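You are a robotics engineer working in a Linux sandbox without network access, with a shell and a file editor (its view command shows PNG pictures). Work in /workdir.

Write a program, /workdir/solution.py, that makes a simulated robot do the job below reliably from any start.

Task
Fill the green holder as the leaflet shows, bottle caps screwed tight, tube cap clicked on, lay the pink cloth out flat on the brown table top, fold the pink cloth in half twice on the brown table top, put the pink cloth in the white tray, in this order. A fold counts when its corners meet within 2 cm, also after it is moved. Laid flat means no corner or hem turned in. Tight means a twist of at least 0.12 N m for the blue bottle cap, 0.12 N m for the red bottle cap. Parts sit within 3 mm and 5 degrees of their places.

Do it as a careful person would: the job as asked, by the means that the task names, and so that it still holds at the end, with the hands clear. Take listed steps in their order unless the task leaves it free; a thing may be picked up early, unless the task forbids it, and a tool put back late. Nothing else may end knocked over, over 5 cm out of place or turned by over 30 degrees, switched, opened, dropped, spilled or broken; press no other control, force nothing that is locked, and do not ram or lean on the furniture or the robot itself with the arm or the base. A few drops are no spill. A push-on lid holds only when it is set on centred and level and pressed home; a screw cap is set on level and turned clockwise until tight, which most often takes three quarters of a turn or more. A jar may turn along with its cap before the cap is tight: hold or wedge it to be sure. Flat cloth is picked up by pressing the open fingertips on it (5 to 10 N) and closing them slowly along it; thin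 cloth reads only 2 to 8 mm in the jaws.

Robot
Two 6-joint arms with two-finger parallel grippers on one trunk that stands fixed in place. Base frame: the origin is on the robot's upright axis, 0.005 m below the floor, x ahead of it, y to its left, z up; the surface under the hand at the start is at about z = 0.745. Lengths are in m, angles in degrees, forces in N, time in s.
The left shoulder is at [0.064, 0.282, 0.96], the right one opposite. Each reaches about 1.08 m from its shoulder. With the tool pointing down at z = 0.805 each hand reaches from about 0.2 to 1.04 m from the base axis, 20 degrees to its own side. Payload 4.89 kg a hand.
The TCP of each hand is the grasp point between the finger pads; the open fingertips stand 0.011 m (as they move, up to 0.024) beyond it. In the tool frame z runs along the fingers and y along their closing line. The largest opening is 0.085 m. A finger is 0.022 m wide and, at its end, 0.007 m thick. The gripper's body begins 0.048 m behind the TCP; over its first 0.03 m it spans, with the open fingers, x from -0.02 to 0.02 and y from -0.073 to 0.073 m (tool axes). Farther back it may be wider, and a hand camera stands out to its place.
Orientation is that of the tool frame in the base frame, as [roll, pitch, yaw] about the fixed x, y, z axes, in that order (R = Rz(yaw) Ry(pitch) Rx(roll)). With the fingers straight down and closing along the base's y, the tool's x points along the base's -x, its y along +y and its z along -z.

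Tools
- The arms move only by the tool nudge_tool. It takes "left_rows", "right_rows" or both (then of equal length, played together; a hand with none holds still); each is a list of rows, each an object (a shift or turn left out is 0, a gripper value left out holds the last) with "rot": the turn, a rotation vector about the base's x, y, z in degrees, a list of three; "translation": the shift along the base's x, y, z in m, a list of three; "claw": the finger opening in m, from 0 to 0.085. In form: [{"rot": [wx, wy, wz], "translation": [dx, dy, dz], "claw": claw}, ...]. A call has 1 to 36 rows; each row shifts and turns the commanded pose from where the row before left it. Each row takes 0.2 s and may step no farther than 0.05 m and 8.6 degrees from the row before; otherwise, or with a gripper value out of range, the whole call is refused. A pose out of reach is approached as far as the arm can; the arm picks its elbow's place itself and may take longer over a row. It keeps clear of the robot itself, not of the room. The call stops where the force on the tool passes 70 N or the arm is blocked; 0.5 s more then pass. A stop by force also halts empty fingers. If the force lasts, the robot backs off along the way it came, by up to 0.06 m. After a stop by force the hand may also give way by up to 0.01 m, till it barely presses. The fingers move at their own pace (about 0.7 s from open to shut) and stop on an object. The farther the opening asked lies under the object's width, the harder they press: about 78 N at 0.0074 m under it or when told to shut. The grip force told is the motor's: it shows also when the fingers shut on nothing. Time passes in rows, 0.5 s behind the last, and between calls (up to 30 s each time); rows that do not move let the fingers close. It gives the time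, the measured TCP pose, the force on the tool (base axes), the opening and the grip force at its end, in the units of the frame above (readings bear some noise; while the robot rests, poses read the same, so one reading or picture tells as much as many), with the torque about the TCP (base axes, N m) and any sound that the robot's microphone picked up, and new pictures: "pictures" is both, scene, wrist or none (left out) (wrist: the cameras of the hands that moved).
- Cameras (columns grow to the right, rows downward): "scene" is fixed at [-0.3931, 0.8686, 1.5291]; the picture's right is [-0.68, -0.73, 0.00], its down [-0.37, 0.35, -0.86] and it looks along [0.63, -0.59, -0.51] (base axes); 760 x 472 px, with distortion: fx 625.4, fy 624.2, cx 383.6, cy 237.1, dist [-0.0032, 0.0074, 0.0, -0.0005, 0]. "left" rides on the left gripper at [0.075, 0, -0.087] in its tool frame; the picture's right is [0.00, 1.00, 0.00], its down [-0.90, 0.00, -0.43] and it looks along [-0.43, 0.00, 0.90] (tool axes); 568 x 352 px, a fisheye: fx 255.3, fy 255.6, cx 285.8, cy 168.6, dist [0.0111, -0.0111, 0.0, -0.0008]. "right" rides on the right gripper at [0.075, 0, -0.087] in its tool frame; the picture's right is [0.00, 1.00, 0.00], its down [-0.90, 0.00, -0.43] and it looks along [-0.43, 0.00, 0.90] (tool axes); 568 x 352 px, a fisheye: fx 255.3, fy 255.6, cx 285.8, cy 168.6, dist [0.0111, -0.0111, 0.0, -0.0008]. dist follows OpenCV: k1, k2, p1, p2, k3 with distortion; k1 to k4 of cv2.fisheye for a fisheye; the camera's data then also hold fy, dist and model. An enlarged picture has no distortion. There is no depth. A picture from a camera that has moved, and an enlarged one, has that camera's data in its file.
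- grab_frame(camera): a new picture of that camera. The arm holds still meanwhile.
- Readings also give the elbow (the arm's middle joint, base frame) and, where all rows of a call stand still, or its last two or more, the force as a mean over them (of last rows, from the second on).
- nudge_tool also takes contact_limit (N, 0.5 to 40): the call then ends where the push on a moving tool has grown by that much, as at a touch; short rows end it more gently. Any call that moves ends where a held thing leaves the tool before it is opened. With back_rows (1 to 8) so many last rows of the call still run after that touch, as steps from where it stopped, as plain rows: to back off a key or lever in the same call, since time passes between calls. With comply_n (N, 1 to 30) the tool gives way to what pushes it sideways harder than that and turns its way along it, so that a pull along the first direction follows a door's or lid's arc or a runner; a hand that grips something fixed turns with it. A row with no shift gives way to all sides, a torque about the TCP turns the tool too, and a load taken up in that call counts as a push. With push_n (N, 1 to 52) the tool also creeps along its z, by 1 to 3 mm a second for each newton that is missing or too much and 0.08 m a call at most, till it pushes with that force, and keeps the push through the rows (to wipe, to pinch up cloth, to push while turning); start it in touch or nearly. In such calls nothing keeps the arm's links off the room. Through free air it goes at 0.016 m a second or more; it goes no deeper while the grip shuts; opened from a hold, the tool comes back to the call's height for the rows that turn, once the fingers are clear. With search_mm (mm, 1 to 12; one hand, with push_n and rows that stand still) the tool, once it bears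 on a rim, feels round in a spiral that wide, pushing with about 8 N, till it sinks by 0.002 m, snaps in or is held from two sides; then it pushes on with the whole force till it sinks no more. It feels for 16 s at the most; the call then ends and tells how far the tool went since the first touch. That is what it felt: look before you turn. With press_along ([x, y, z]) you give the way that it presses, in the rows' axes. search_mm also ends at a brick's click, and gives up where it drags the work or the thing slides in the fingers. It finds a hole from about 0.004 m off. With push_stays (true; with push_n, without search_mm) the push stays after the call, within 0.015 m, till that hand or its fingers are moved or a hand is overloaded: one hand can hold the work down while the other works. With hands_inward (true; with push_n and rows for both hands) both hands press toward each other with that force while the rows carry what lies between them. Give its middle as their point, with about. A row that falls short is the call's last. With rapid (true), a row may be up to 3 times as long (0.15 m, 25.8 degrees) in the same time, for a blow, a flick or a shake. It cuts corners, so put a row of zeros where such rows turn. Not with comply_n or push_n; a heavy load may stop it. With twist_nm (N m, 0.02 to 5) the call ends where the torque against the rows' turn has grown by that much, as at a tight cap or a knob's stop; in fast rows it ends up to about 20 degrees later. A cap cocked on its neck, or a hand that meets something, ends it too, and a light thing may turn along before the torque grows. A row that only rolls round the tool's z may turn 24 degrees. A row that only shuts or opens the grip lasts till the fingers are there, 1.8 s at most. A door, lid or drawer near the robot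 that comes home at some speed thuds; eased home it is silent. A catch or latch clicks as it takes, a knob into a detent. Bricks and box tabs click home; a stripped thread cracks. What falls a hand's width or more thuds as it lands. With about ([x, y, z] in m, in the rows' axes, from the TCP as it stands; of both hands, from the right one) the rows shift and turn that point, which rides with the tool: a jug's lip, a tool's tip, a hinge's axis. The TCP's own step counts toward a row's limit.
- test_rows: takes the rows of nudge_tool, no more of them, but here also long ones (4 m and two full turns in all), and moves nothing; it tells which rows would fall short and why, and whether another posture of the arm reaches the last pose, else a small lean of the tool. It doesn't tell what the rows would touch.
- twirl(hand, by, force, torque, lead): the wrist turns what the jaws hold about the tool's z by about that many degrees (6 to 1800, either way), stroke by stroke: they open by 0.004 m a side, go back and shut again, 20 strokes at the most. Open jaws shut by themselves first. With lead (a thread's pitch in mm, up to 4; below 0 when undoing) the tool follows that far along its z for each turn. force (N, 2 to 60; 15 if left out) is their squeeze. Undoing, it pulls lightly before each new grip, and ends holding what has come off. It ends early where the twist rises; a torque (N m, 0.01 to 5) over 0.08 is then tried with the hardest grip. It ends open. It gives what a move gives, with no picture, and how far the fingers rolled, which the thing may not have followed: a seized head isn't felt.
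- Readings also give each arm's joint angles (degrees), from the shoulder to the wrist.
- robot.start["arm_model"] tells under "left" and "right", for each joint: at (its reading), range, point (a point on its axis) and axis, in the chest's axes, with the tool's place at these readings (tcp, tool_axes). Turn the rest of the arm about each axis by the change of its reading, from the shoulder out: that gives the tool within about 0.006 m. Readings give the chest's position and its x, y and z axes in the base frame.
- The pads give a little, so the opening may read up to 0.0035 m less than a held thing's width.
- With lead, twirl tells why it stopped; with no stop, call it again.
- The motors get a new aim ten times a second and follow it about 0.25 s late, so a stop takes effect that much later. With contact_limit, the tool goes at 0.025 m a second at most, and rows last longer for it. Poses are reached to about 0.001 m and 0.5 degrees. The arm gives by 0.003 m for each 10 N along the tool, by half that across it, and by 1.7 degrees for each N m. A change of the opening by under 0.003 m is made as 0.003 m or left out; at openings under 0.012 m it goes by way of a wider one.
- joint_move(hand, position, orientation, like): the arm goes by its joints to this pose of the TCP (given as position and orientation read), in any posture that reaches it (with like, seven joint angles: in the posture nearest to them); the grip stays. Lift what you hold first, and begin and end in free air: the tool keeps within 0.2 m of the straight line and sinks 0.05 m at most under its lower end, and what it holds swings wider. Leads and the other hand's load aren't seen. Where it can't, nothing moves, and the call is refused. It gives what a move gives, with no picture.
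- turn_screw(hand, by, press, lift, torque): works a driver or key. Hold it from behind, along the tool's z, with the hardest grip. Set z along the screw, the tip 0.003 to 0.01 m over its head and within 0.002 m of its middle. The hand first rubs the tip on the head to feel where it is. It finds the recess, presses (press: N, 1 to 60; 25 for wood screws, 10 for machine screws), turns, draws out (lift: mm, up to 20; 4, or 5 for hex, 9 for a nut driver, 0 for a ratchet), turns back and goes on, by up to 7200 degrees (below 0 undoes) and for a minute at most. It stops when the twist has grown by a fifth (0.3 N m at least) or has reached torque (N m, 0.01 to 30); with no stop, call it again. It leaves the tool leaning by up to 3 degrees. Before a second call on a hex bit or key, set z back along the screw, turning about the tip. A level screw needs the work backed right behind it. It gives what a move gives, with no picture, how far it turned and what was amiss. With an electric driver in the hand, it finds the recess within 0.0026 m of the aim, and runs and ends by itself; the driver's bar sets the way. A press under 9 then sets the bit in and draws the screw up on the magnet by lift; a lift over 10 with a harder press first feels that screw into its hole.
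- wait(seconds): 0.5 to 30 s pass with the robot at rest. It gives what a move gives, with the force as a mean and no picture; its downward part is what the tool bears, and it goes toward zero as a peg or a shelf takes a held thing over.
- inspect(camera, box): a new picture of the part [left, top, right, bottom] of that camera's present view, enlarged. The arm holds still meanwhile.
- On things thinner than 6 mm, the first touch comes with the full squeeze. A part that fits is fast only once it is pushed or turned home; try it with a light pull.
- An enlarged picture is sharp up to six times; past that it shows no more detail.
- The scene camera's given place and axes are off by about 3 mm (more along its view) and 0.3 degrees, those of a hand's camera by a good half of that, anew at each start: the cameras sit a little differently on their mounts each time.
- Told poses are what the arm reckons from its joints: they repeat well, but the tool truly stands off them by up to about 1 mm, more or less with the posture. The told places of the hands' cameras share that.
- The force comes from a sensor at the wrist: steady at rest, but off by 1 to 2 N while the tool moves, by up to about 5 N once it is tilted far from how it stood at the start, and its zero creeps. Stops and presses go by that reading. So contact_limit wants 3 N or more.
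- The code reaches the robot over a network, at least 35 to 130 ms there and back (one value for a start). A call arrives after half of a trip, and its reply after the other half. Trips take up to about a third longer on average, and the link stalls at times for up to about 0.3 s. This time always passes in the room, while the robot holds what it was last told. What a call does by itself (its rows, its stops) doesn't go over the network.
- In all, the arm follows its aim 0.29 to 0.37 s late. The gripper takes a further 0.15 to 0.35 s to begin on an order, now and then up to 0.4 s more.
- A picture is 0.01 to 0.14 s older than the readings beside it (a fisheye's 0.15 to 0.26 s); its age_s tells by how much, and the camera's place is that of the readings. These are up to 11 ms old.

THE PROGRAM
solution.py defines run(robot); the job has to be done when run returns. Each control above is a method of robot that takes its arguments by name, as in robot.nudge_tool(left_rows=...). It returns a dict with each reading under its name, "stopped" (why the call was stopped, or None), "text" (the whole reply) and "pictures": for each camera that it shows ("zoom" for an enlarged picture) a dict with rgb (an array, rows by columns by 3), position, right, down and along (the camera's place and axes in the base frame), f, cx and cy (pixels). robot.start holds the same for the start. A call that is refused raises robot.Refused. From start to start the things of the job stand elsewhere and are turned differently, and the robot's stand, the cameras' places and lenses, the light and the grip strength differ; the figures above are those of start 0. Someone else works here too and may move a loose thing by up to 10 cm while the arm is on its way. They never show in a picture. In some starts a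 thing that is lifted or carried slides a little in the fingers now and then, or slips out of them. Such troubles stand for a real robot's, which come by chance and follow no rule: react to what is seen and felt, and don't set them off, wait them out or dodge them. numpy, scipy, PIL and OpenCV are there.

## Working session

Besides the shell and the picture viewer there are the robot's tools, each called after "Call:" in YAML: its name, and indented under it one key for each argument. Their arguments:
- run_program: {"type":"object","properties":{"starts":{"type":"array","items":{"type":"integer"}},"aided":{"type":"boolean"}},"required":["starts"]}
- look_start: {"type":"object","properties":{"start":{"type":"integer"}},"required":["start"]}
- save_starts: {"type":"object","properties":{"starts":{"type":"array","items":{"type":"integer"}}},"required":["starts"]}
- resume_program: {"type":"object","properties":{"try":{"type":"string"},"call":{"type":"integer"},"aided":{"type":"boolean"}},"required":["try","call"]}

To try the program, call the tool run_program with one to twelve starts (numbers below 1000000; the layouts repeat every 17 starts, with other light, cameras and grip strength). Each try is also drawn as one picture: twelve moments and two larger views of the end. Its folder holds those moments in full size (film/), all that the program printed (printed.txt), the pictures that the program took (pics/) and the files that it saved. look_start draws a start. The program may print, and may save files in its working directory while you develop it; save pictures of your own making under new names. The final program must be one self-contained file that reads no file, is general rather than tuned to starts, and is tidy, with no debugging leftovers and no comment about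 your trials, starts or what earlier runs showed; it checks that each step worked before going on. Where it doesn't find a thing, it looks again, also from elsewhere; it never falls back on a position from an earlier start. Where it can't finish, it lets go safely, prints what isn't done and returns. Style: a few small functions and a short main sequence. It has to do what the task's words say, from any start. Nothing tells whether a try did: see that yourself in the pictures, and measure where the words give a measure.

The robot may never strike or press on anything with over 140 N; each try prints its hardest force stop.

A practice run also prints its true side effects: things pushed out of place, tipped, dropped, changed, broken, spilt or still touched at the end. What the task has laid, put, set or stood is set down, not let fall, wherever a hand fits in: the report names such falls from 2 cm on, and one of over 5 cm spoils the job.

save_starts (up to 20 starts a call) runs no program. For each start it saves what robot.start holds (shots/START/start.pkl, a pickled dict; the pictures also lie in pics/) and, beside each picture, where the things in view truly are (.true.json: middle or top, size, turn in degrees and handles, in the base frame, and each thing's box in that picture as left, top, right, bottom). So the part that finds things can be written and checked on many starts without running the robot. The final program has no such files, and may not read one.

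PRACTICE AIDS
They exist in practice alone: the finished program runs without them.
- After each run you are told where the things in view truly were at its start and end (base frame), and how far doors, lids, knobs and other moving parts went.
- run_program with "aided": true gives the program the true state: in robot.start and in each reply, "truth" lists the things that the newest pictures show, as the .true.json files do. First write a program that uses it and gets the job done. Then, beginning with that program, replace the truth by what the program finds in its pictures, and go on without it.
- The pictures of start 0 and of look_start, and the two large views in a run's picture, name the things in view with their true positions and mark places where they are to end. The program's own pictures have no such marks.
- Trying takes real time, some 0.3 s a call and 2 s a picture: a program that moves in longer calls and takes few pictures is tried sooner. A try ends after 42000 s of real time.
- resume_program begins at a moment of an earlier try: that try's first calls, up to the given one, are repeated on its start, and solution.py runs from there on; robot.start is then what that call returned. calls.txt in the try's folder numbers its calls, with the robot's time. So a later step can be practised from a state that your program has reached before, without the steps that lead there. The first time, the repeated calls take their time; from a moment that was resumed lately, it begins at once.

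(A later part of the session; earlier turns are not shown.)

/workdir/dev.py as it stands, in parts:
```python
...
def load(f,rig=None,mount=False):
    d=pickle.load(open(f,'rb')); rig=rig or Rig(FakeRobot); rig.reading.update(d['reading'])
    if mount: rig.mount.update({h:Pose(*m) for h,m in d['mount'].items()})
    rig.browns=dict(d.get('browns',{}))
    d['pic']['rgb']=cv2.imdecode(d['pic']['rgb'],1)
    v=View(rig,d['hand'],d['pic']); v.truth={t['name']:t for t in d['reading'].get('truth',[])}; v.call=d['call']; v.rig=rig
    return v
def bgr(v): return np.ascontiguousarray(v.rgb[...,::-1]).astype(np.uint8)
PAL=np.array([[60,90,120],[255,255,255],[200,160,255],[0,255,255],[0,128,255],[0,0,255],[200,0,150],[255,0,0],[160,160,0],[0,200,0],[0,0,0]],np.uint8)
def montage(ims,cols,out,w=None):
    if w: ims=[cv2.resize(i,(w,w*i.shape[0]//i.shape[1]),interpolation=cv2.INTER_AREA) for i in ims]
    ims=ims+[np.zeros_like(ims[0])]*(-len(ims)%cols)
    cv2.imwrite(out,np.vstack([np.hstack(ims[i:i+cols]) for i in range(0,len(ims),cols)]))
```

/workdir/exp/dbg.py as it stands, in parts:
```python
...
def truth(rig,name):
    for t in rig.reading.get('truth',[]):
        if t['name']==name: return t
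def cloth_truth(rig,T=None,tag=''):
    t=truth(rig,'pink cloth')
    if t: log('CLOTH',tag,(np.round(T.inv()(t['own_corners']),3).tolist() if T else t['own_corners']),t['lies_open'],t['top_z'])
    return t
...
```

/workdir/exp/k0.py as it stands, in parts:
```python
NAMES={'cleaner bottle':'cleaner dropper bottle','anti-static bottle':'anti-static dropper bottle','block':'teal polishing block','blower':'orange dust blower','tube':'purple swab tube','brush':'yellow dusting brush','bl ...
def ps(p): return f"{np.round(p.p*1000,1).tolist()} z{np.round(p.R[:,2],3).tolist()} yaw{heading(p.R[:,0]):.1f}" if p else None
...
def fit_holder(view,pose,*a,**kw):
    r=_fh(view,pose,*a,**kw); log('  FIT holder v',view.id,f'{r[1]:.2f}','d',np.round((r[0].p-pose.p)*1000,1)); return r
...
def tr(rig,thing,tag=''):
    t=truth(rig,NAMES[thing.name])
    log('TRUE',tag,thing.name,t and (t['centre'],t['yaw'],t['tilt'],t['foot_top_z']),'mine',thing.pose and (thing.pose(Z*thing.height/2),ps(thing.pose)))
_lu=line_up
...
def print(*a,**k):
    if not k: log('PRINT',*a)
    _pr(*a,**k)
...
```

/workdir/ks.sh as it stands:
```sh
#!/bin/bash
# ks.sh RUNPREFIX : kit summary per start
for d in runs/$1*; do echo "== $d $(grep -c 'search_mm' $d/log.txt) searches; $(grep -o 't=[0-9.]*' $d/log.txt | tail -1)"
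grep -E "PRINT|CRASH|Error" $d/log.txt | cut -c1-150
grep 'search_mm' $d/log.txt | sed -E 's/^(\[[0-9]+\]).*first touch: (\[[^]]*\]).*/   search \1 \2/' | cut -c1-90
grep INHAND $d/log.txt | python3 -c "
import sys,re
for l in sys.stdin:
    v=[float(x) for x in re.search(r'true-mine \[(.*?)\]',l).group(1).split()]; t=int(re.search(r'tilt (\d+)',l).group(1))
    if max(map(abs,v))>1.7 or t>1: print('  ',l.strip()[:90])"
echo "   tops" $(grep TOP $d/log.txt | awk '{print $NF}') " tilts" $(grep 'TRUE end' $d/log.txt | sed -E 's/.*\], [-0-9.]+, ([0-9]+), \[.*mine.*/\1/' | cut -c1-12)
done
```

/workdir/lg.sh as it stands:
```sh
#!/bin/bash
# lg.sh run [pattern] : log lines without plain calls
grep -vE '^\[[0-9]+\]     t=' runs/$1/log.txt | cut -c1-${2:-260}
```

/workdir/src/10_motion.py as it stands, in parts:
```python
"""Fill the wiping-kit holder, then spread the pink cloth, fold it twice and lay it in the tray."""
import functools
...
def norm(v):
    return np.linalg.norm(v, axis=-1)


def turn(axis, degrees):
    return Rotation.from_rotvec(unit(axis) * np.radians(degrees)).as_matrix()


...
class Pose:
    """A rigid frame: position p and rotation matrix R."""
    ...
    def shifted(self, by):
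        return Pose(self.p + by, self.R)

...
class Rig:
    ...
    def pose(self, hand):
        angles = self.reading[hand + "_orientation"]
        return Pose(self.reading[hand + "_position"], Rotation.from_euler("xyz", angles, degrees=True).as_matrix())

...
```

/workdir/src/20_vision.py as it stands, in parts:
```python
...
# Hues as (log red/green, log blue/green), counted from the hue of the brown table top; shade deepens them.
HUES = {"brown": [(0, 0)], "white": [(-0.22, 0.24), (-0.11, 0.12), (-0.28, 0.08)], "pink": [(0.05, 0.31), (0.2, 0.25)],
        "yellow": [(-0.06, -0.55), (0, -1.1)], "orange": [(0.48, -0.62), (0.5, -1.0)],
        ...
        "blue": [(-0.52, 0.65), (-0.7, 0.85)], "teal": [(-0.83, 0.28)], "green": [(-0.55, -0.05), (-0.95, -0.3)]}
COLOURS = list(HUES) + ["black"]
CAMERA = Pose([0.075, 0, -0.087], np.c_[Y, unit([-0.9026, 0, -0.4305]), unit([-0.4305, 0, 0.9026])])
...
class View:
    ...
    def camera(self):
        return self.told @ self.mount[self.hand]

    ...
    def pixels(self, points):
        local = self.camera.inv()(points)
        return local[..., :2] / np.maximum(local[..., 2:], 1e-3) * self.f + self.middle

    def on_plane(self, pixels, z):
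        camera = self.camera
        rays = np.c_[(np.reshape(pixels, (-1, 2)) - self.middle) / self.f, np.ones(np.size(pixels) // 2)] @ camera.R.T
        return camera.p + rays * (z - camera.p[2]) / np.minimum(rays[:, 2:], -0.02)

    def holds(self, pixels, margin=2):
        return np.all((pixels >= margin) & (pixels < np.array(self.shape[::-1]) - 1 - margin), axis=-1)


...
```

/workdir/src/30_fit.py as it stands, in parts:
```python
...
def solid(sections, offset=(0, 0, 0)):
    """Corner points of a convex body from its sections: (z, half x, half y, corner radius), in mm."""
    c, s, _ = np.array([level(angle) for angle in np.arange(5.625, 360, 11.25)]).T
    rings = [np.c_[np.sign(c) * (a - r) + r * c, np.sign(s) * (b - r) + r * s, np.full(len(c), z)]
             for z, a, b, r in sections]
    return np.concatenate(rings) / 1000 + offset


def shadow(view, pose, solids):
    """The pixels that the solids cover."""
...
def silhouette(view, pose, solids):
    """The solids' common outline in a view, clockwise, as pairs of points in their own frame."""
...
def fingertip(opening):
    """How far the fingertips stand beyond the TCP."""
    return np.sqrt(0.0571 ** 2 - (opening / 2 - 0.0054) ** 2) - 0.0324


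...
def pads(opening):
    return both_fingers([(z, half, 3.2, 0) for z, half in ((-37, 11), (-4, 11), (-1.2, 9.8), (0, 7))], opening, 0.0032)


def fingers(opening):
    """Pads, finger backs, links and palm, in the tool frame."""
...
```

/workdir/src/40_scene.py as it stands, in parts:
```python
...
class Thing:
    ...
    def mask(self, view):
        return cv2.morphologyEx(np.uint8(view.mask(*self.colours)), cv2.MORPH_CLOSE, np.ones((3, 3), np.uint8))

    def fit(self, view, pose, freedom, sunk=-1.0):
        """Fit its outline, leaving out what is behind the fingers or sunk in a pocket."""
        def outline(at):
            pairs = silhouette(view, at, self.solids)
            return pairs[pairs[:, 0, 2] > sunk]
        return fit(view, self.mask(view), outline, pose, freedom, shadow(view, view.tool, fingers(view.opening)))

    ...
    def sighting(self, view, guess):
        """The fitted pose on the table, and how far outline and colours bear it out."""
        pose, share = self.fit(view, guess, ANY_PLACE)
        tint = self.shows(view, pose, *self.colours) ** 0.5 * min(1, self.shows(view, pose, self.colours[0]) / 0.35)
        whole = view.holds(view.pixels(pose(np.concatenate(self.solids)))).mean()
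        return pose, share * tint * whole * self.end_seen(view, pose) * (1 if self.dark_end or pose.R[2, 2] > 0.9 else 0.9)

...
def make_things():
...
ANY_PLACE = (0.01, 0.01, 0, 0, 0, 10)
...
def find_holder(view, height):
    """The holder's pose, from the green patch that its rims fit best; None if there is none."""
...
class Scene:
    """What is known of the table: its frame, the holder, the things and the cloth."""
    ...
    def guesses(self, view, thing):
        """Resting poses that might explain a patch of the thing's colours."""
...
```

```bash
cd /workdir && ./ks.sh 018
```

```text
== runs/018_start1 0 searches; t=490.8
[53] PRINT Trying again: the blue cap is no longer where it was
[101] PRINT Trying again: the red cap was not found
[134] PRINT Trying again: the red cap was not found
[167] PRINT Trying again: the red cap was not found
[200] PRINT Trying again: the red cap was not found
[233] PRINT Trying again: the red cap was not found
[266] PRINT Trying again: the red cap was not found
[267] PRINT FAILED the red cap is not in its place
   [42] INHAND anti-static bottle true-mine [-0.1 -0.  -4. ] tilt 0 yaw 92.0 w 0.022
   tops 0.0  tilts 0 0 0 0 0 90 0 0 0
== runs/018_start10 0 searches; t=932.9
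[74] PRINT Trying again: the blue cap did not screw down tight
[102] PRINT Trying again: the blue cap did not screw down tight
[130] PRINT Trying again: the blue cap did not screw down tight
[135] PRINT Trying again: the blue cap is no longer where it was
[165] PRINT Trying again: the blue cap did not screw down tight
[193] PRINT Trying again: the blue cap did not screw down tight
[194] PRINT FAILED the blue cap is not in its place
   [22] INHAND cleaner bottle true-mine [-0.   0.4  4.8] tilt 1 yaw -93.0 w 0.0242
   [40] INHAND anti-static bottle true-mine [0.  0.2 4.5] tilt 1 yaw -93.0 w 0.0218
   [58] INHAND blue cap true-mine [ 0.8 -0.2  5.1] tilt 0 yaw -73.0 w 0.0226
   [86] INHAND blue cap true-mine [ 0.3 -0.3  4.7] tilt 0 yaw 52.0 w 0.0226
   [114] INHAND blue cap true-mine [-0.2 -0.3  5. ] tilt 0 yaw 42.0 w 0.0218
   [149] INHAND blue cap true-mine [0.4 0.1 4.7] tilt 0 yaw 13.0 w 0.0222
   [177] INHAND blue cap true-mine [-0.1 -0.2  4.9] tilt 0 yaw 12.0 w 0.0218
   tops 4.4 4.4 4.3 4.2 4.5  tilts 0 0 0 0 0 90 0 0 0
== runs/018_start11 0 searches; t=410.5
[123] PRINT Trying again: the brush was not found
[140] PRINT Trying again: the brush was not found
[157] PRINT Trying again: the brush was not found
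[174] PRINT Trying again: the brush was not found
[191] PRINT Trying again: the brush was not found
[192] PRINT FAILED the brush is not in its place
   tops 1.3 1.3  tilts 0 0 0 0 0 0 0 0 0
== runs/018_start12 0 searches; t=411.4
[89] PRINT Trying again: the brush is no longer where it was
   tops 1.5 1.5 2.2  tilts 0 0 0 0 0 0 0 0 0
== runs/018_start2 0 searches; t=395.8
   [169] INHAND blower true-mine [ 1.5 -1.8  0.2] tilt 0 yaw -80.0 w 0.0348
   tops 0.3 0.6 1.3  tilts 0 0 0 0 0 1 0 0 0
== runs/018_start3 0 searches; t=304.5
[20] PRINT Trying again: the hand was stopped on its way: stopped in row 7 (left hand): the held thing left the tool; the commanded pose is now the me
[41] PRINT Trying again: the cleaner bottle was not found
[66] PRINT Trying again: the cleaner bottle was not found
[91] PRINT Trying again: the cleaner bottle was not found
[116] PRINT Trying again: the cleaner bottle was not found
[141] PRINT Trying again: the cleaner bottle was not found
[142] PRINT FAILED the cleaner bottle is not in its place
   tops  tilts 90 0 0 0 0 90 0 0 0
== runs/018_start4 0 searches; t=388.6
[53] PRINT Trying again: the fingers met something at the blue cap
   tops 1.0 1.0 1.6  tilts 0 0 0 0 0 0 0 0 0
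== runs/018_start6 0 searches; t=396.1
[123] PRINT Trying again: the brush was not found
[140] PRINT Trying again: the brush was not found
[157] PRINT Trying again: the brush was not found
[174] PRINT Trying again: the brush was not found
[191] PRINT Trying again: the brush was not found
[192] PRINT FAILED the brush is not in its place
   tops 0.5 0.6  tilts 0 0 0 0 0 0 0 0 0
== runs/018_start8 0 searches; t=503.4
[20] PRINT Trying again: the hand was stopped on its way: stopped in row 19 (left hand): the held thing left the tool; the commanded pose is now the m
[37] PRINT Trying again: the cleaner bottle was not found
[192] PRINT Trying again: the hand was stopped on its way: stopped in row 7 (left hand): the held thing left the tool; the commanded pose is now the m
   [65] INHAND cleaner bottle true-mine [-0.9  1.2  2.2] tilt 0 yaw 93.0 w 0.0241
   [83] INHAND anti-static bottle true-mine [0.  0.4 2.5] tilt 0 yaw 93.0 w 0.022
   [101] INHAND blue cap true-mine [-0.5  0.6  2. ] tilt 0 yaw 78.0 w 0.022
   [120] INHAND red cap true-mine [-0.8  0.5  2.5] tilt 0 yaw -21.0 w 0.0229
   [139] INHAND brush true-mine [-0.5  1.2  1.9] tilt 0 yaw 63.0 w 0.0159
   [175] INHAND tube cap true-mine [-0.4  1.4  2.5] tilt 0 yaw -63.0 w 0.0229
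   [206] INHAND block true-mine [-0.3  1.   1.9] tilt 0 yaw -86.0 w 0.0241
   tops 1.3 1.5 2.2  tilts 0 0 0 0 0 1 0 0 0
== runs/018_start9 0 searches; t=495.2
[67] PRINT Trying again: the anti-static bottle was not found
[134] PRINT Trying again: the anti-static bottle was not found
[167] PRINT Trying again: the anti-static bottle was not found
[200] PRINT Trying again: the anti-static bottle was not found
[233] PRINT Trying again: the anti-static bottle was not found
[266] PRINT Trying again: the anti-static bottle was not found
[267] PRINT FAILED the anti-static bottle is not in its place
   tops  tilts 0 0 0 0 0 90 0 0 0
```

```bash
cd /workdir && cat > t5.py <<'E'
from dev import *
import glob
exec(open('exp/k0.py').read().split('\n')[0])
def crop(v,c,r=0.07):
    px=v.pixels(np.array(c)); k=300/(2*r*v.f/norm(v.camera.p-c))
    M=np.array([[k,0,150-k*px[0]],[0,k,150-k*px[1]]])
    return [cv2.warpAffine(i,M,(300,300),flags=f) for i,f in ((bgr(v),cv2.INTER_LINEAR),(PAL[v.colours],cv2.INTER_NEAREST))]
ims=[]
for s,n,lo in ((1,'red cap',80),(9,'anti-static bottle',35),(3,'cleaner bottle',21),(8,'cleaner bottle',21)):
    c=[]
    for f in sorted(glob.glob(f'runs/018_start{s}/view*.pkl'))[4:45]:
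        d=pickle.load(open(f,'rb'))
        if not lo<d['call']<lo+35: continue
        v=load(f,mount=True); t=v.truth.get(NAMES[n])
        if t and v.holds(v.pixels(np.array(t['centre'])),30): c.append((norm((v.camera.p-t['centre'])[:2]),f,v,t))
    c.sort(key=lambda x:x[0])
    for _,f,v,t in c[:2]: print(f,round(_,2),t['centre'],t['yaw'],t['tilt']); ims+=crop(v,t['centre'])
montage(ims,4,'m.png')
E
python3 t5.py; for s in 1 9 3 8; do ./lg.sh 018_start$s 150 | grep -B5 -m1 "not found"; done; for s in 6 11; do ./lg.sh 018_start$s 150 | grep -A3 -m1 "SEAT brush"; done
```

```text
runs/018_start1/view031.pkl 0.02 [0.761, -0.029, 0.756] -161.0 0
runs/018_start1/view039.pkl 0.02 [0.761, -0.029, 0.756] -161.0 0
runs/018_start9/view022.pkl 0.0 [0.708, -0.035, 0.78] -110.0 0
runs/018_start9/view024.pkl 0.07 [0.708, -0.035, 0.78] -110.0 0
runs/018_start3/view012.pkl 0.0 [0.577, 0.467, 0.755] 158.0 90
runs/018_start3/view018.pkl 0.0 [0.577, 0.467, 0.755] 158.0 90
runs/018_start8/view019.pkl 0.0 [0.754, 0.259, 0.745] 131.0 90
runs/018_start8/view016.pkl 0.0 [0.754, 0.259, 0.745] 131.0 90
[93]   SCENE v 35 block:0.55 blower:0.90 tube:0.83 brush:0.45L red ca:0.00 tube c:0.80
[95]   SCENE v 36 block:0.44 blower:0.72 tube:0.67 brush:0.87L tube c:1.00
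[97]   SCENE v 37 block:0.98 blower:0.91 tube:0.98 brush:0.70L tube c:1.00
[99]   SCENE v 38 block:0.72 blower:0.93 tube:0.78 brush:0.56L red ca:0.67 tube c:1.00
[101]   SCENE v 39 block:0.57 blower:0.90 tube:0.84 brush:0.45L red ca:0.00 tube c:0.80
[101] PRINT Trying again: the red cap was not found
[59]   SCENE v 26 block:0.76 blower:0.96 tube:0.96 brush:0.75L blue c:0.99 red ca:0.98 tube c:0.75
[61]   SCENE v 27 block:0.61 blower:0.77 tube:0.99 brush:0.87L blue c:0.79 red ca:0.79 tube c:0.60
[63]   SCENE v 28 block:0.49 blower:0.61 tube:1.00 brush:0.70L blue c:0.63 red ca:0.63 tube c:0.48
[65]   SCENE v 29 block:0.39 blower:0.96 tube:0.80 brush:0.56L blue c:0.51 red ca:0.50 tube c:0.38
[67]   SCENE v 30 block:0.86 blower:0.77 tube:0.64 brush:0.45L blue c:0.40 red ca:0.40 tube c:0.31
[67] PRINT Trying again: the anti-static bottle was not found
[33]   SCENE v 14 cleane:0.62L anti-s:0.95 block:1.00 blower:0.93 tube:1.00 brush:0.70L blue c:0.98 red ca:0.73 tube c:1.00
[35]   SCENE v 15 cleane:0.00L anti-s:0.76 block:0.80 blower:0.74 tube:0.80 brush:0.56L blue c:0.78 red ca:0.97 tube c:0.80
[37]   SCENE v 16 cleane:0.79L anti-s:0.94 block:0.64 blower:0.59 tube:0.64 brush:0.87L blue c:0.63 red ca:0.92 tube c:0.64
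[39]   SCENE v 17 cleane:0.63L anti-s:0.96 block:0.99 blower:0.94 tube:1.00 brush:0.70L blue c:0.98 red ca:0.74 tube c:0.90
[41]   SCENE v 18 cleane:0.00L anti-s:0.76 block:0.80 blower:0.75 tube:0.80 brush:0.56L blue c:0.79 red ca:0.96 tube c:0.72
[41] PRINT Trying again: the cleaner bottle was not found
[29]   SCENE v 12 cleane:0.72L anti-s:0.75 block:0.99 blower:0.94 tube:0.80 brush:0.73L blue c:0.79 red ca:0.80 tube c:0.92
[31]   SCENE v 13 cleane:0.00L anti-s:0.60 block:0.80 blower:0.75 tube:1.00 brush:0.59L blue c:0.63 red ca:1.00 tube c:0.79
[33]   SCENE v 14 cleane:0.61L anti-s:0.95 block:0.64 blower:0.60 tube:1.00 brush:0.92L blue c:0.99 red ca:1.00 tube c:1.00
[35]   SCENE v 15 cleane:0.74L anti-s:0.76 block:1.00 blower:0.94 tube:0.80 brush:0.73L blue c:0.79 red ca:0.80 tube c:0.92
[37]   SCENE v 16 cleane:0.00L anti-s:0.61 block:0.80 blower:0.76 tube:0.99 brush:0.59L blue c:0.63 red ca:1.00 tube c:0.75
[37] PRINT Trying again: the cleaner bottle was not found
[100] SEAT brush v 32 [ 0.4 -0.7 -0.3] F [-0.5  0.5  3.9]
[103]   FIT brush v 33 0.99 d [-2.1 -2.6  0. ] [-3.9  4.7  0. ]
[105]   FIT brush v 34 0.00 d [0. 0. 0.] [0. 0. 0.]
[107]   SCENE v 35 block:0.32 blower:0.81 tube:0.26 brush:0.00 tube c:0.64
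[100] SEAT brush v 32 [-0.  -0.4  0.3] F [-0.6  1.6  1.9]
[103]   FIT brush v 33 0.99 d [-3. -4.  0.] [-5.6  3.7 -0. ]
[105]   FIT brush v 34 0.00 d [0. 0. 0.] [0. 0. 0.]
[107]   SCENE v 35 block:0.80 blower:0.46 tube:0.78 brush:0.00 tube c:0.79
```

View /workdir/m.png

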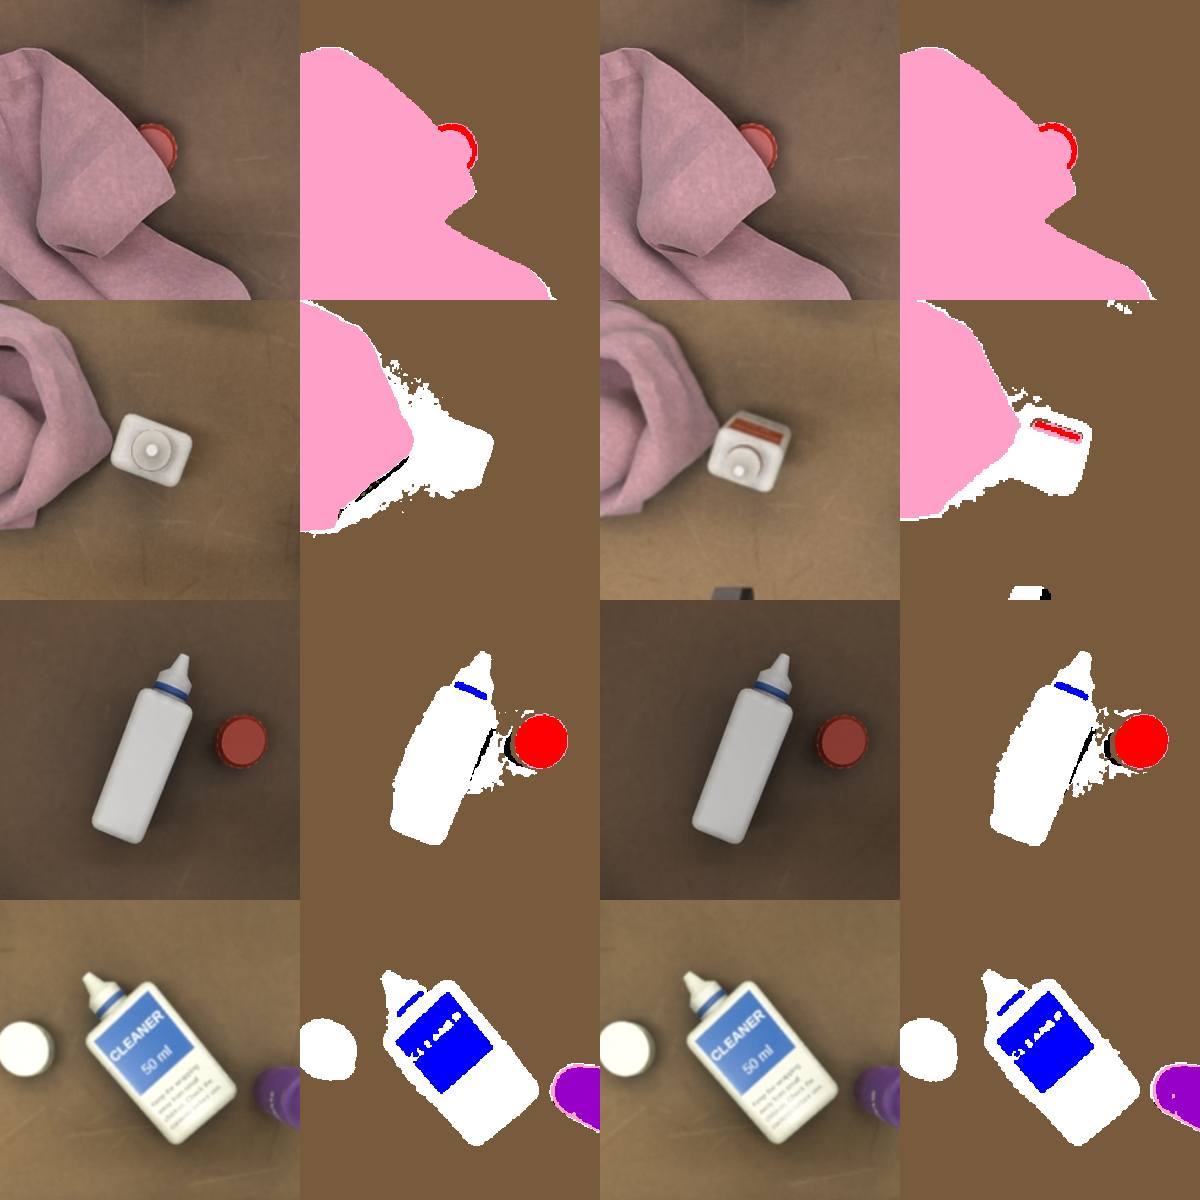

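```bash
cd /workdir && cat > t6.py <<'E'
from dev import *
import glob
exec(open('exp/k0.py').read().split('\n')[0])
things=make_things()
def true_pose(th,t):
    if t['tilt']<3: return Pose([*t['centre'][:2],t['foot_top_z'][0]],turn(Z,t['yaw']))
rng=np.random.default_rng(0)
D={'table':[],'white':[],'red':[],'cloth':[]}
for d in sorted(glob.glob('runs/018_start*')):
    for f in sorted(glob.glob(d+'/view*.pkl'))[4:12]:
        v=load(f,mount=True)
        if 'blue bottle cap' not in v.truth: continue
        z=v.truth['blue bottle cap']['foot_top_z'][0]
        if v.camera.p[2]-z<0.2: continue
        allm=np.zeros(v.shape,np.uint8); near=allm.copy()
        fing=cv2.dilate(shadow(v,v.tool,fingers(v.opening)),np.ones((15,15),np.uint8))
        for n,th in things.items():
            t=v.truth.get(NAMES[n]); p=t and true_pose(th,t)
            if not p: continue
            m=shadow(v,p,[solid(b) for b in th.bodies]); allm|=m
            k='white' if n in('cleaner bottle','anti-static bottle','tube cap') else 'red' if n=='red cap' else None
            e=(cv2.erode(m,np.ones((9,9),np.uint8))>0)&(fing==0)
            if k=='white': e&=~v.mask('blue','red','teal','orange')
            if k and e.any(): i=rng.choice(e.sum(),150); D[k].append(np.c_[v.hue[e][i],v.light[e][i]])
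        other=cv2.dilate(np.uint8(v.mask('green','yellow','teal','pink'))|allm,np.ones((11,11),np.uint8))
        e=(cv2.dilate(allm,np.ones((45,45),np.uint8))>0)&(other==0)&(fing==0)
        if e.any(): i=rng.choice(e.sum(),400); D['table'].append(np.c_[v.hue[e][i],v.light[e][i]])
        e=cv2.erode(np.uint8(v.mask('pink')),np.ones((25,25),np.uint8))>0
        if e.any(): i=rng.choice(e.sum(),300); D['cloth'].append(np.c_[v.hue[e][i],v.light[e][i]])
im=np.zeros((600,1400,3),np.uint8)
col={'table':(60,110,160),'white':(255,255,255),'red':(0,0,255),'cloth':(220,150,255)}
for k,a in D.items():
    a=np.concatenate(a)
    for r,b,l in a[rng.permutation(len(a))[:12000]]:
        cv2.circle(im,(int(300+r*400),int(350-b*400)),0,col[k])
        if k in('table','white'): cv2.circle(im,(int(900+(b-r)/2**.5*600),int(350-l*220)),0,col[k])
for g in np.arange(-1,1.01,.2):
    cv2.putText(im,f'{g:.1f}',(int(290+g*400),590),0,.4,(0,255,0)); cv2.putText(im,f'{g:.1f}',(0,int(354-g*400)),0,.4,(0,255,0))
    cv2.putText(im,f'{g:.1f}',(730,int(354-g*220)),0,.4,(0,255,255))
    if g>-.3: cv2.putText(im,f'{g:.1f}',(int(890+g*600),575),0,.4,(0,255,255))
cv2.imwrite('m.png',im)
E
python3 t6.py
cat > t7.py <<'E'
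from dev import *
v=load('runs/018_start8/view003.pkl',mount=True)
h=find_holder(v,0.733+0.026); h,sh=fit_holder(v,h,(0.005,0.005,0.01,0,0,2)); sc=Scene(h); print(sc.z)
v=load('runs/018_start8/view016.pkl',mount=True); th=sc.things['cleaner bottle']
for g in sc.guesses(v,th):
    p,s=th.fit(v,g,ANY_PLACE); print(g.p,g.R[:,2],g.R[2],round(s,2),round(th.sighting(v,g)[1],2))
E
python3 t7.py
```

```text
0.7312411988677083
[0.6749 0.1625 0.7312] [0. 0. 1.] [0. 0. 1.] 0.53 0.03
[0.6749 0.1625 0.7312] [0. 0. 1.] [0. 0. 1.] 0.53 0.03
[0.6751 0.1627 0.7312] [0. 0. 1.] [0. 0. 1.] 0.55 0.03
[0.6802 0.1832 0.7432] [-0.4067 -0.9135  0.    ] [0. 1. 0.] 0.28 0.02
[0.6731 0.1852 0.7432] [-0.2079 -0.9781  0.    ] [0. 1. 0.] 0.2 0.01
[0.652  0.1201 0.7432] [0.4067 0.9135 0.    ] [0. 1. 0.] 0.28 0.02
[0.672  0.1887 0.7502] [-0.1045 -0.9945  0.    ] [-1.  0.  0.] 0.17 0.0
[0.6793 0.1875 0.7502] [-0.309  -0.9511  0.    ] [-1.  0.  0.] 0.2 0.0
[0.6648 0.1211 0.7502] [0.1045 0.9945 0.    ] [-1.  0.  0.] 0.19 0.0
[0.7837 0.2856 0.7432] [-0.7431 -0.6691  0.    ] [0. 1. 0.] 0.66 0.6
[0.7307 0.2379 0.7432] [0.7431 0.6691 0.    ] [0. 1. 0.] 0.3 0.26
[0.7884 0.2794 0.7432] [-0.866 -0.5    0.   ] [0. 1. 0.] 0.62 0.55
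[0.7806 0.2881 0.7502] [-0.6691 -0.7431  0.    ] [-1.  0.  0.] 0.33 0.3
[0.786  0.2825 0.7502] [-0.809  -0.5878  0.    ] [-1.  0.  0.] 0.34 0.31
[0.7331 0.2354 0.7502] [0.6691 0.7431 0.    ] [-1.  0.  0.] 0.13 0.12
```

View /workdir/m.png

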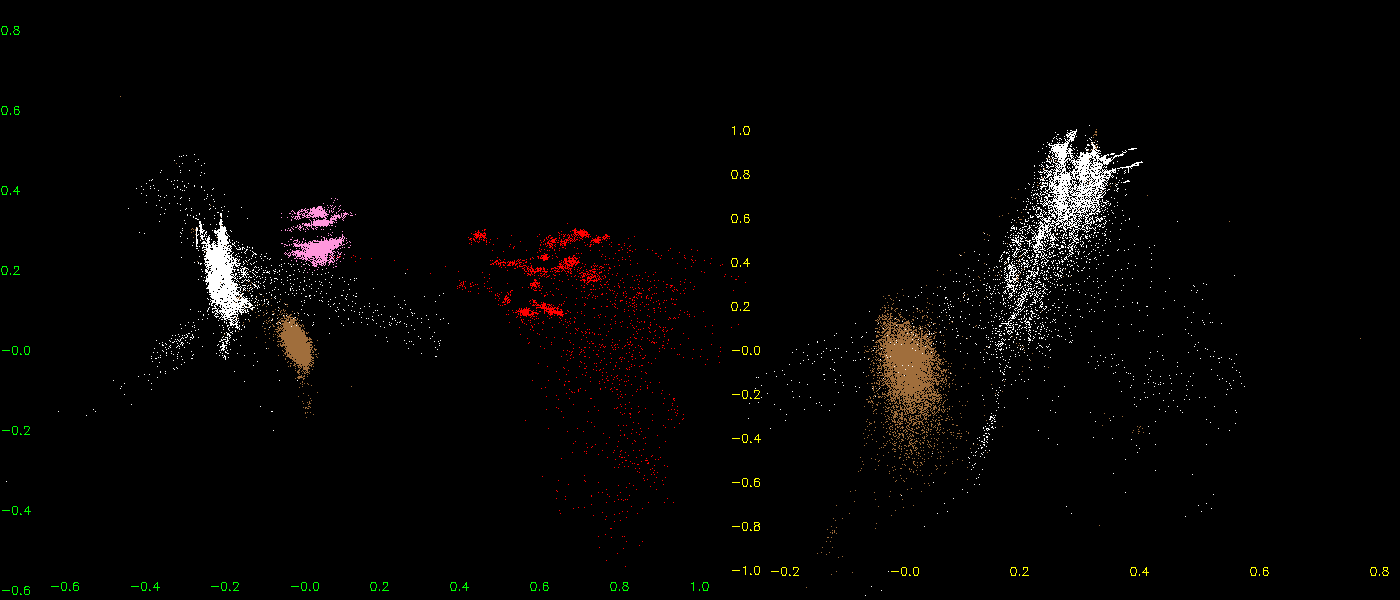

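```bash
cd /workdir && python3 - <<'E'
p='src/20_vision.py'; s=open(p).read()
a=s.index('HUES = {'); b=s.index('COLOURS = ')
s=s[:a]+'''HUES = {"brown": [(0, 0), (-0.04, 0.06)], "white": [(-0.22, 0.24), (-0.17, 0.13), (-0.28, 0.08)],
        "pink": [(0.03, 0.32), (0.1, 0.23)], "yellow": [(-0.06, -0.55), (0, -1.1)], "orange": [(0.48, -0.62), (0.5, -1.0)],
        "red": [(0.5, 0.2), (0.85, -0.15), (0.92, -0.55)], "purple": [(0.08, 0.7), (0.33, 1.05)],
        "blue": [(-0.52, 0.65), (-0.7, 0.85)], "teal": [(-0.83, 0.28)], "green": [(-0.55, -0.05), (-0.95, -0.3)]}
'''+s[b:]
open(p,'w').write(s)
E
cat > t7.py <<'E'
from dev import *
ims=[]
for f,z in (('runs/018_start8/view016.pkl',.7335),('runs/018_start3/view012.pkl',.736)):
    v=load(f,mount=True); th=make_things()['cleaner bottle']
    sc=Scene(Pose([0.87,0.3,z+.026] if z<.735 else [.7,.29,z+.026]))
    p,s=max((th.sighting(v,g) for g in sc.guesses(v,th)),key=lambda x:x[1]); print(s,th.fit(v,p,ANY_PLACE)[1])
    # rectify in the thing's own frame
    a=p.R[:,2]; b=np.cross(a,Z); k=8000
    uu,vv=np.meshgrid(np.arange(760),np.arange(400))
    P=p.p+(uu[...,None]/k-0.005)*a+(vv[...,None]-200)/k*b
    px=np.float32(v.pixels(P)); im=cv2.remap(bgr(v),px[...,0],px[...,1],cv2.INTER_CUBIC)
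    for pr in silhouette(v,p,th.solids):
        q=v.on_plane(v.pixels(p(pr[0])),p.p[2])[0]-p.p; cv2.circle(im,(int((q@a+.005)*k),int(q@b*k+200)),1,(0,0,255))
    ims.append(im)
montage(ims,2,'m.png')
E
python3 t7.py
```

```text
0.8661290322580646 0.9623655913978495
0.8711229946524064 0.9625668449197861
```

View /workdir/m.png

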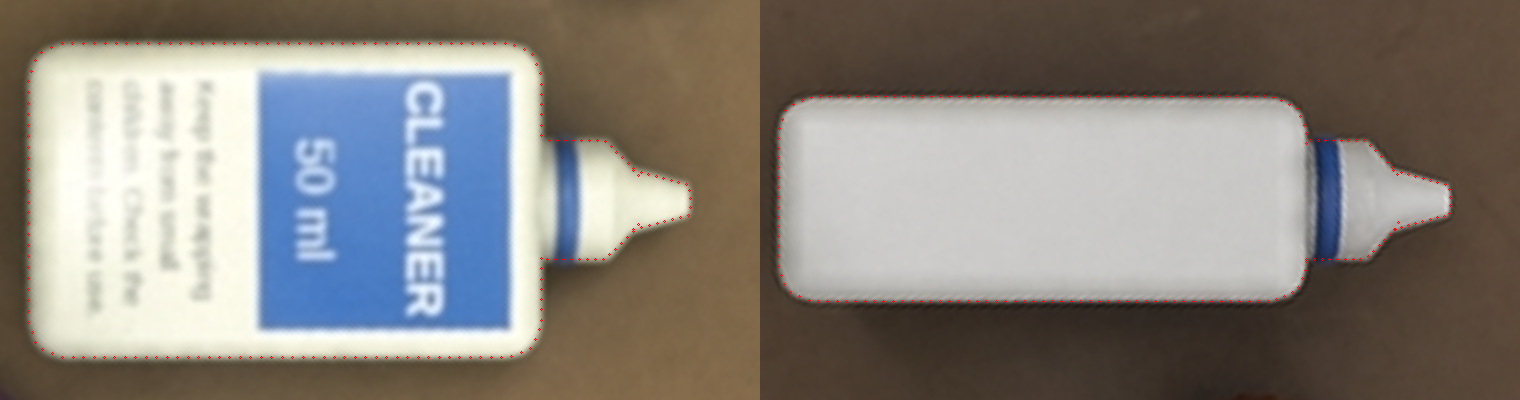

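```bash
cd /workdir && for s in 10 8 12 11 4 1; do echo $s $(./lg.sh 018_start$s 100 | grep -E "True|False|holder v 3|\] z " | head -4 | tr '\n' ' '); done
cat > t8.py <<'E'
from dev import *
import glob
things=make_things()
for d in sorted(glob.glob('runs/018_start*')):
    if d.endswith(('t10','t3','t9')): continue
    out=[];last=None
    for f in sorted(glob.glob(d+'/held*.pkl')):
        n,p,R=pickle.load(open(f,'rb')); v=load(f.replace('held','view'),mount=True); th=things[n]; pose=Pose(p,R)
        foot=pose(th.corners)[:,2].min(); z=v.truth['pink cloth']['own_corners'][2][2] if 'pink cloth' in v.truth else 0
        best=max(((*th.fit(v,pose.shifted(Z*dz),(0,0,0.004,0,0,0),sunk=-1),) for dz in (0,-0.005)),key=lambda x:x[1])
        out.append((f'\n   {n[:6]}' if n!=last else '')+f' {(best[0].p-p)[2]*1000:5.1f}/{best[1]:.2f}'); last=n
    print(d,''.join(out).replace('\n   ',' | '))
E
python3 t8.py
```

```text
10 [1] False [0. 0. 0.] [2] True [-0.001 -0.0005 -0.0011] [7] FIT holder v 3 0.80 d [ 1.1 0. -0.2] [7] z 0.732121489637786
8 [1] True [-0.0008 0.0014 -0.0014] [2] True [0.0007 0.0004 0.0012] [7] FIT holder v 3 0.86 d [ 1.7 0.4 -1.9] [7] z 0.7312511873984934
12 [1] True [0.0003 0.0006 0.0004] [2] True [-0.0009 -0.0006 0.0002] [7] FIT holder v 3 0.78 d [-0.2 -0.2 -0.3] [7] z 0.7463514635168322
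11 [1] True [0.0007 0.0008 0.0017] [2] True [ 0.0003 -0.0018 0.0001] [7] FIT holder v 3 0.79 d [1.2 0.3 0.1] [7] z 0.7290787262682376
4 [1] True [ 0.0004 0.0018 -0.002 ] [2] True [-0.0004 -0.0016 0.0043] [7] FIT holder v 3 0.81 d [ 0.5 0.7 -0.6] [7] z 0.7394346230917221
1 [1] True [ 0.0002 0.0011 -0.0011] [2] True [ 0.0006 -0.0017 -0.0019] [7] FIT holder v 3 0.79 d [ 0.1 0.3 -0.5] [7] z 0.7448141252117192
runs/018_start1  | cleane  -0.1/0.90   0.1/0.95  -0.1/0.67 | anti-s  -0.3/0.92  -4.0/0.86  -4.3/0.58 | blue c  -0.4/0.84  -0.1/0.66   0.1/0.68
runs/018_start11  | cleane   0.4/0.53   1.0/0.95   0.5/0.73 | anti-s   0.2/0.91   0.2/0.49  -0.8/0.26 | blue c   0.3/0.87   0.7/0.62   1.0/0.63 | red ca  -0.3/0.92   0.1/0.74   0.2/0.66 | brush  -0.5/0.91  -0.1/0.93  -0.4/0.55
runs/018_start12  | cleane   0.7/0.98   0.4/0.99   0.7/0.72 | anti-s   0.7/0.83   0.3/0.88   0.7/0.54 | blue c   0.2/0.91  -0.0/0.92   0.3/0.87 | red ca  -0.1/0.93  -0.4/1.00  -0.4/0.93 | brush  -1.0/0.99  -0.4/0.99  -0.3/0.54 | tube   0.4/0.86  -3.8/0.33  -3.7/0.20 | tube c  -0.1/0.94   0.0/0.70  -0.3/0.66 | block   0.2/0.46  -1.7/0.48  -1.6/0.25 | blower  -0.7/0.33  -0.6/0.46  -2.2/0.22
runs/018_start2  | cleane   0.3/0.98   0.2/0.97   0.3/0.61 | anti-s   0.4/0.95  -3.4/0.56  -4.2/0.32 | blue c   0.1/0.95  -0.5/0.98  -0.6/0.90 | red ca   0.4/0.93   0.9/0.98   0.8/0.86 | brush  -0.6/1.00   0.1/1.00  -0.0/0.54 | tube   0.7/0.99  -3.1/0.35   1.3/0.33 | tube c   0.2/0.92   0.5/0.62   0.7/0.61 | block   0.1/0.48  -0.2/0.49   0.4/0.27 | blower   0.1/0.49  -1.1/0.54  -1.4/0.25
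runs/018_start4  | cleane  -0.1/0.76  -0.5/0.84  -0.1/0.71 | anti-s   0.2/0.93   0.2/0.56  -0.5/0.25 | blue c   0.5/0.85   0.3/0.89   0.8/0.90 | red ca   0.2/0.92   1.2/0.80   1.0/0.72 | brush  -0.6/0.91  -0.5/0.97  -0.7/0.54 | tube   1.1/0.89  -3.5/0.41   0.8/0.33 | tube c  -0.2/0.95   0.0/0.89   0.4/0.95 | block   0.5/0.47  -0.7/0.50  -0.4/0.26 | blower  -0.7/0.34  -0.8/0.44  -1.2/0.19
runs/018_start6  | cleane   0.1/0.98   0.2/0.90   0.2/0.54 | anti-s  -0.1/0.86  -2.3/0.57  -2.2/0.30 | blue c   0.1/0.91   0.5/0.99   0.6/0.92 | red ca  -0.1/0.91  -0.3/1.00  -0.2/0.99 | brush  -2.0/0.95   1.0/0.94   0.6/0.55
runs/018_start8  | cleane   0.3/0.77   1.8/0.98   0.8/0.93   0.8/0.52   1.2/0.33 | anti-s   0.7/0.77  -0.3/0.55  -0.5/0.27 | blue c   0.4/0.92   1.3/0.99   1.5/0.92 | red ca   0.3/0.91   0.5/0.69   0.4/0.78 | brush  -0.6/0.92   0.0/0.94  -0.4/0.56 | tube   1.0/0.68  -4.0/0.39   0.8/0.33 | tube c   0.4/0.94  -0.1/0.73   0.4/0.68 | block  -0.5/0.47   0.3/0.47   0.1/0.48   0.1/0.26 | blower  -0.2/0.33  -0.0/0.33  -1.1/0.19
```

```bash
cd /workdir && cat > t9.py <<'E'
from dev import *
import glob
ims=[]
for f in sorted(glob.glob('runs/018_start*/view00[01].pkl')):
    v=load(f); tool,opening=v.tool,v.opening
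    def outline(pose):
        pairs = silhouette(v, pose, pads(opening))
        _, aside, along = pairs[:, 0].T
        return pairs[((abs(aside) < opening / 2 + 0.003) | (along > fingertip(opening) - 0.006)) & (along > -0.015)]
    dark = v.mask("black") | v.mask("white") & (v.light < 0.1)
    seen, share = fit(v, dark, outline, tool, (0.003, 0.003, 0.003, 0, 0, 0))
    print(f[9:],round(share,2),(seen.p-tool.p)*1000)
    if share<0.8:
        im=bgr(v)
        for q in v.pixels(seen(outline(seen)[:,0])): cv2.circle(im,(int(q[0]),int(q[1])),1,(0,0,255))
        ims+=[cv2.resize(i,(600,250)) for i in (im,np.uint8(np.dstack([dark]*3)*255))]
montage(ims,2,'m.png')
E
python3 t9.py
```

```text
start1/view000.pkl 1.0 [-0.5572 -0.2514 -1.49  ]
start1/view001.pkl 1.0 [ 2.3221 -0.5999 -0.9539]
start10/view000.pkl 0.02 [ 1.0837 -1.1913  0.4455]
start10/view001.pkl 0.94 [ 0.9516  1.0387 -0.7094]
start11/view000.pkl 1.0 [-1.4197 -0.7427  1.1678]
start11/view001.pkl 0.86 [ 1.5709 -0.3446  0.8693]
start12/view000.pkl 0.94 [-0.6992 -0.2706  0.1395]
start12/view001.pkl 0.94 [0.4693 0.8532 0.4769]
start2/view000.pkl 0.92 [-0.766  -1.5325  0.5959]
start2/view001.pkl 0.86 [-0.9203 -2.9382  1.8991]
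start3/view000.pkl 1.0 [ 0.3416 -1.8288 -0.9986]
start3/view001.pkl 1.0 [-0.2137 -0.1614  0.4931]
start4/view000.pkl 0.98 [-0.7287 -0.4206 -2.5185]
start4/view001.pkl 0.93 [-0.3795  0.4161  4.5678]
start6/view000.pkl 0.91 [ 1.7661 -0.2886 -0.2934]
start6/view001.pkl 0.99 [-1.4802 -0.8506 -0.1802]
start8/view000.pkl 0.96 [-0.725   0.809  -1.8289]
start8/view001.pkl 0.99 [-0.8803 -0.6758  0.915 ]
start9/view000.pkl 0.98 [ 0.8478 -0.4117 -4.178 ]
start9/view001.pkl 1.0 [-0.6515 -1.0127  2.8804]
```

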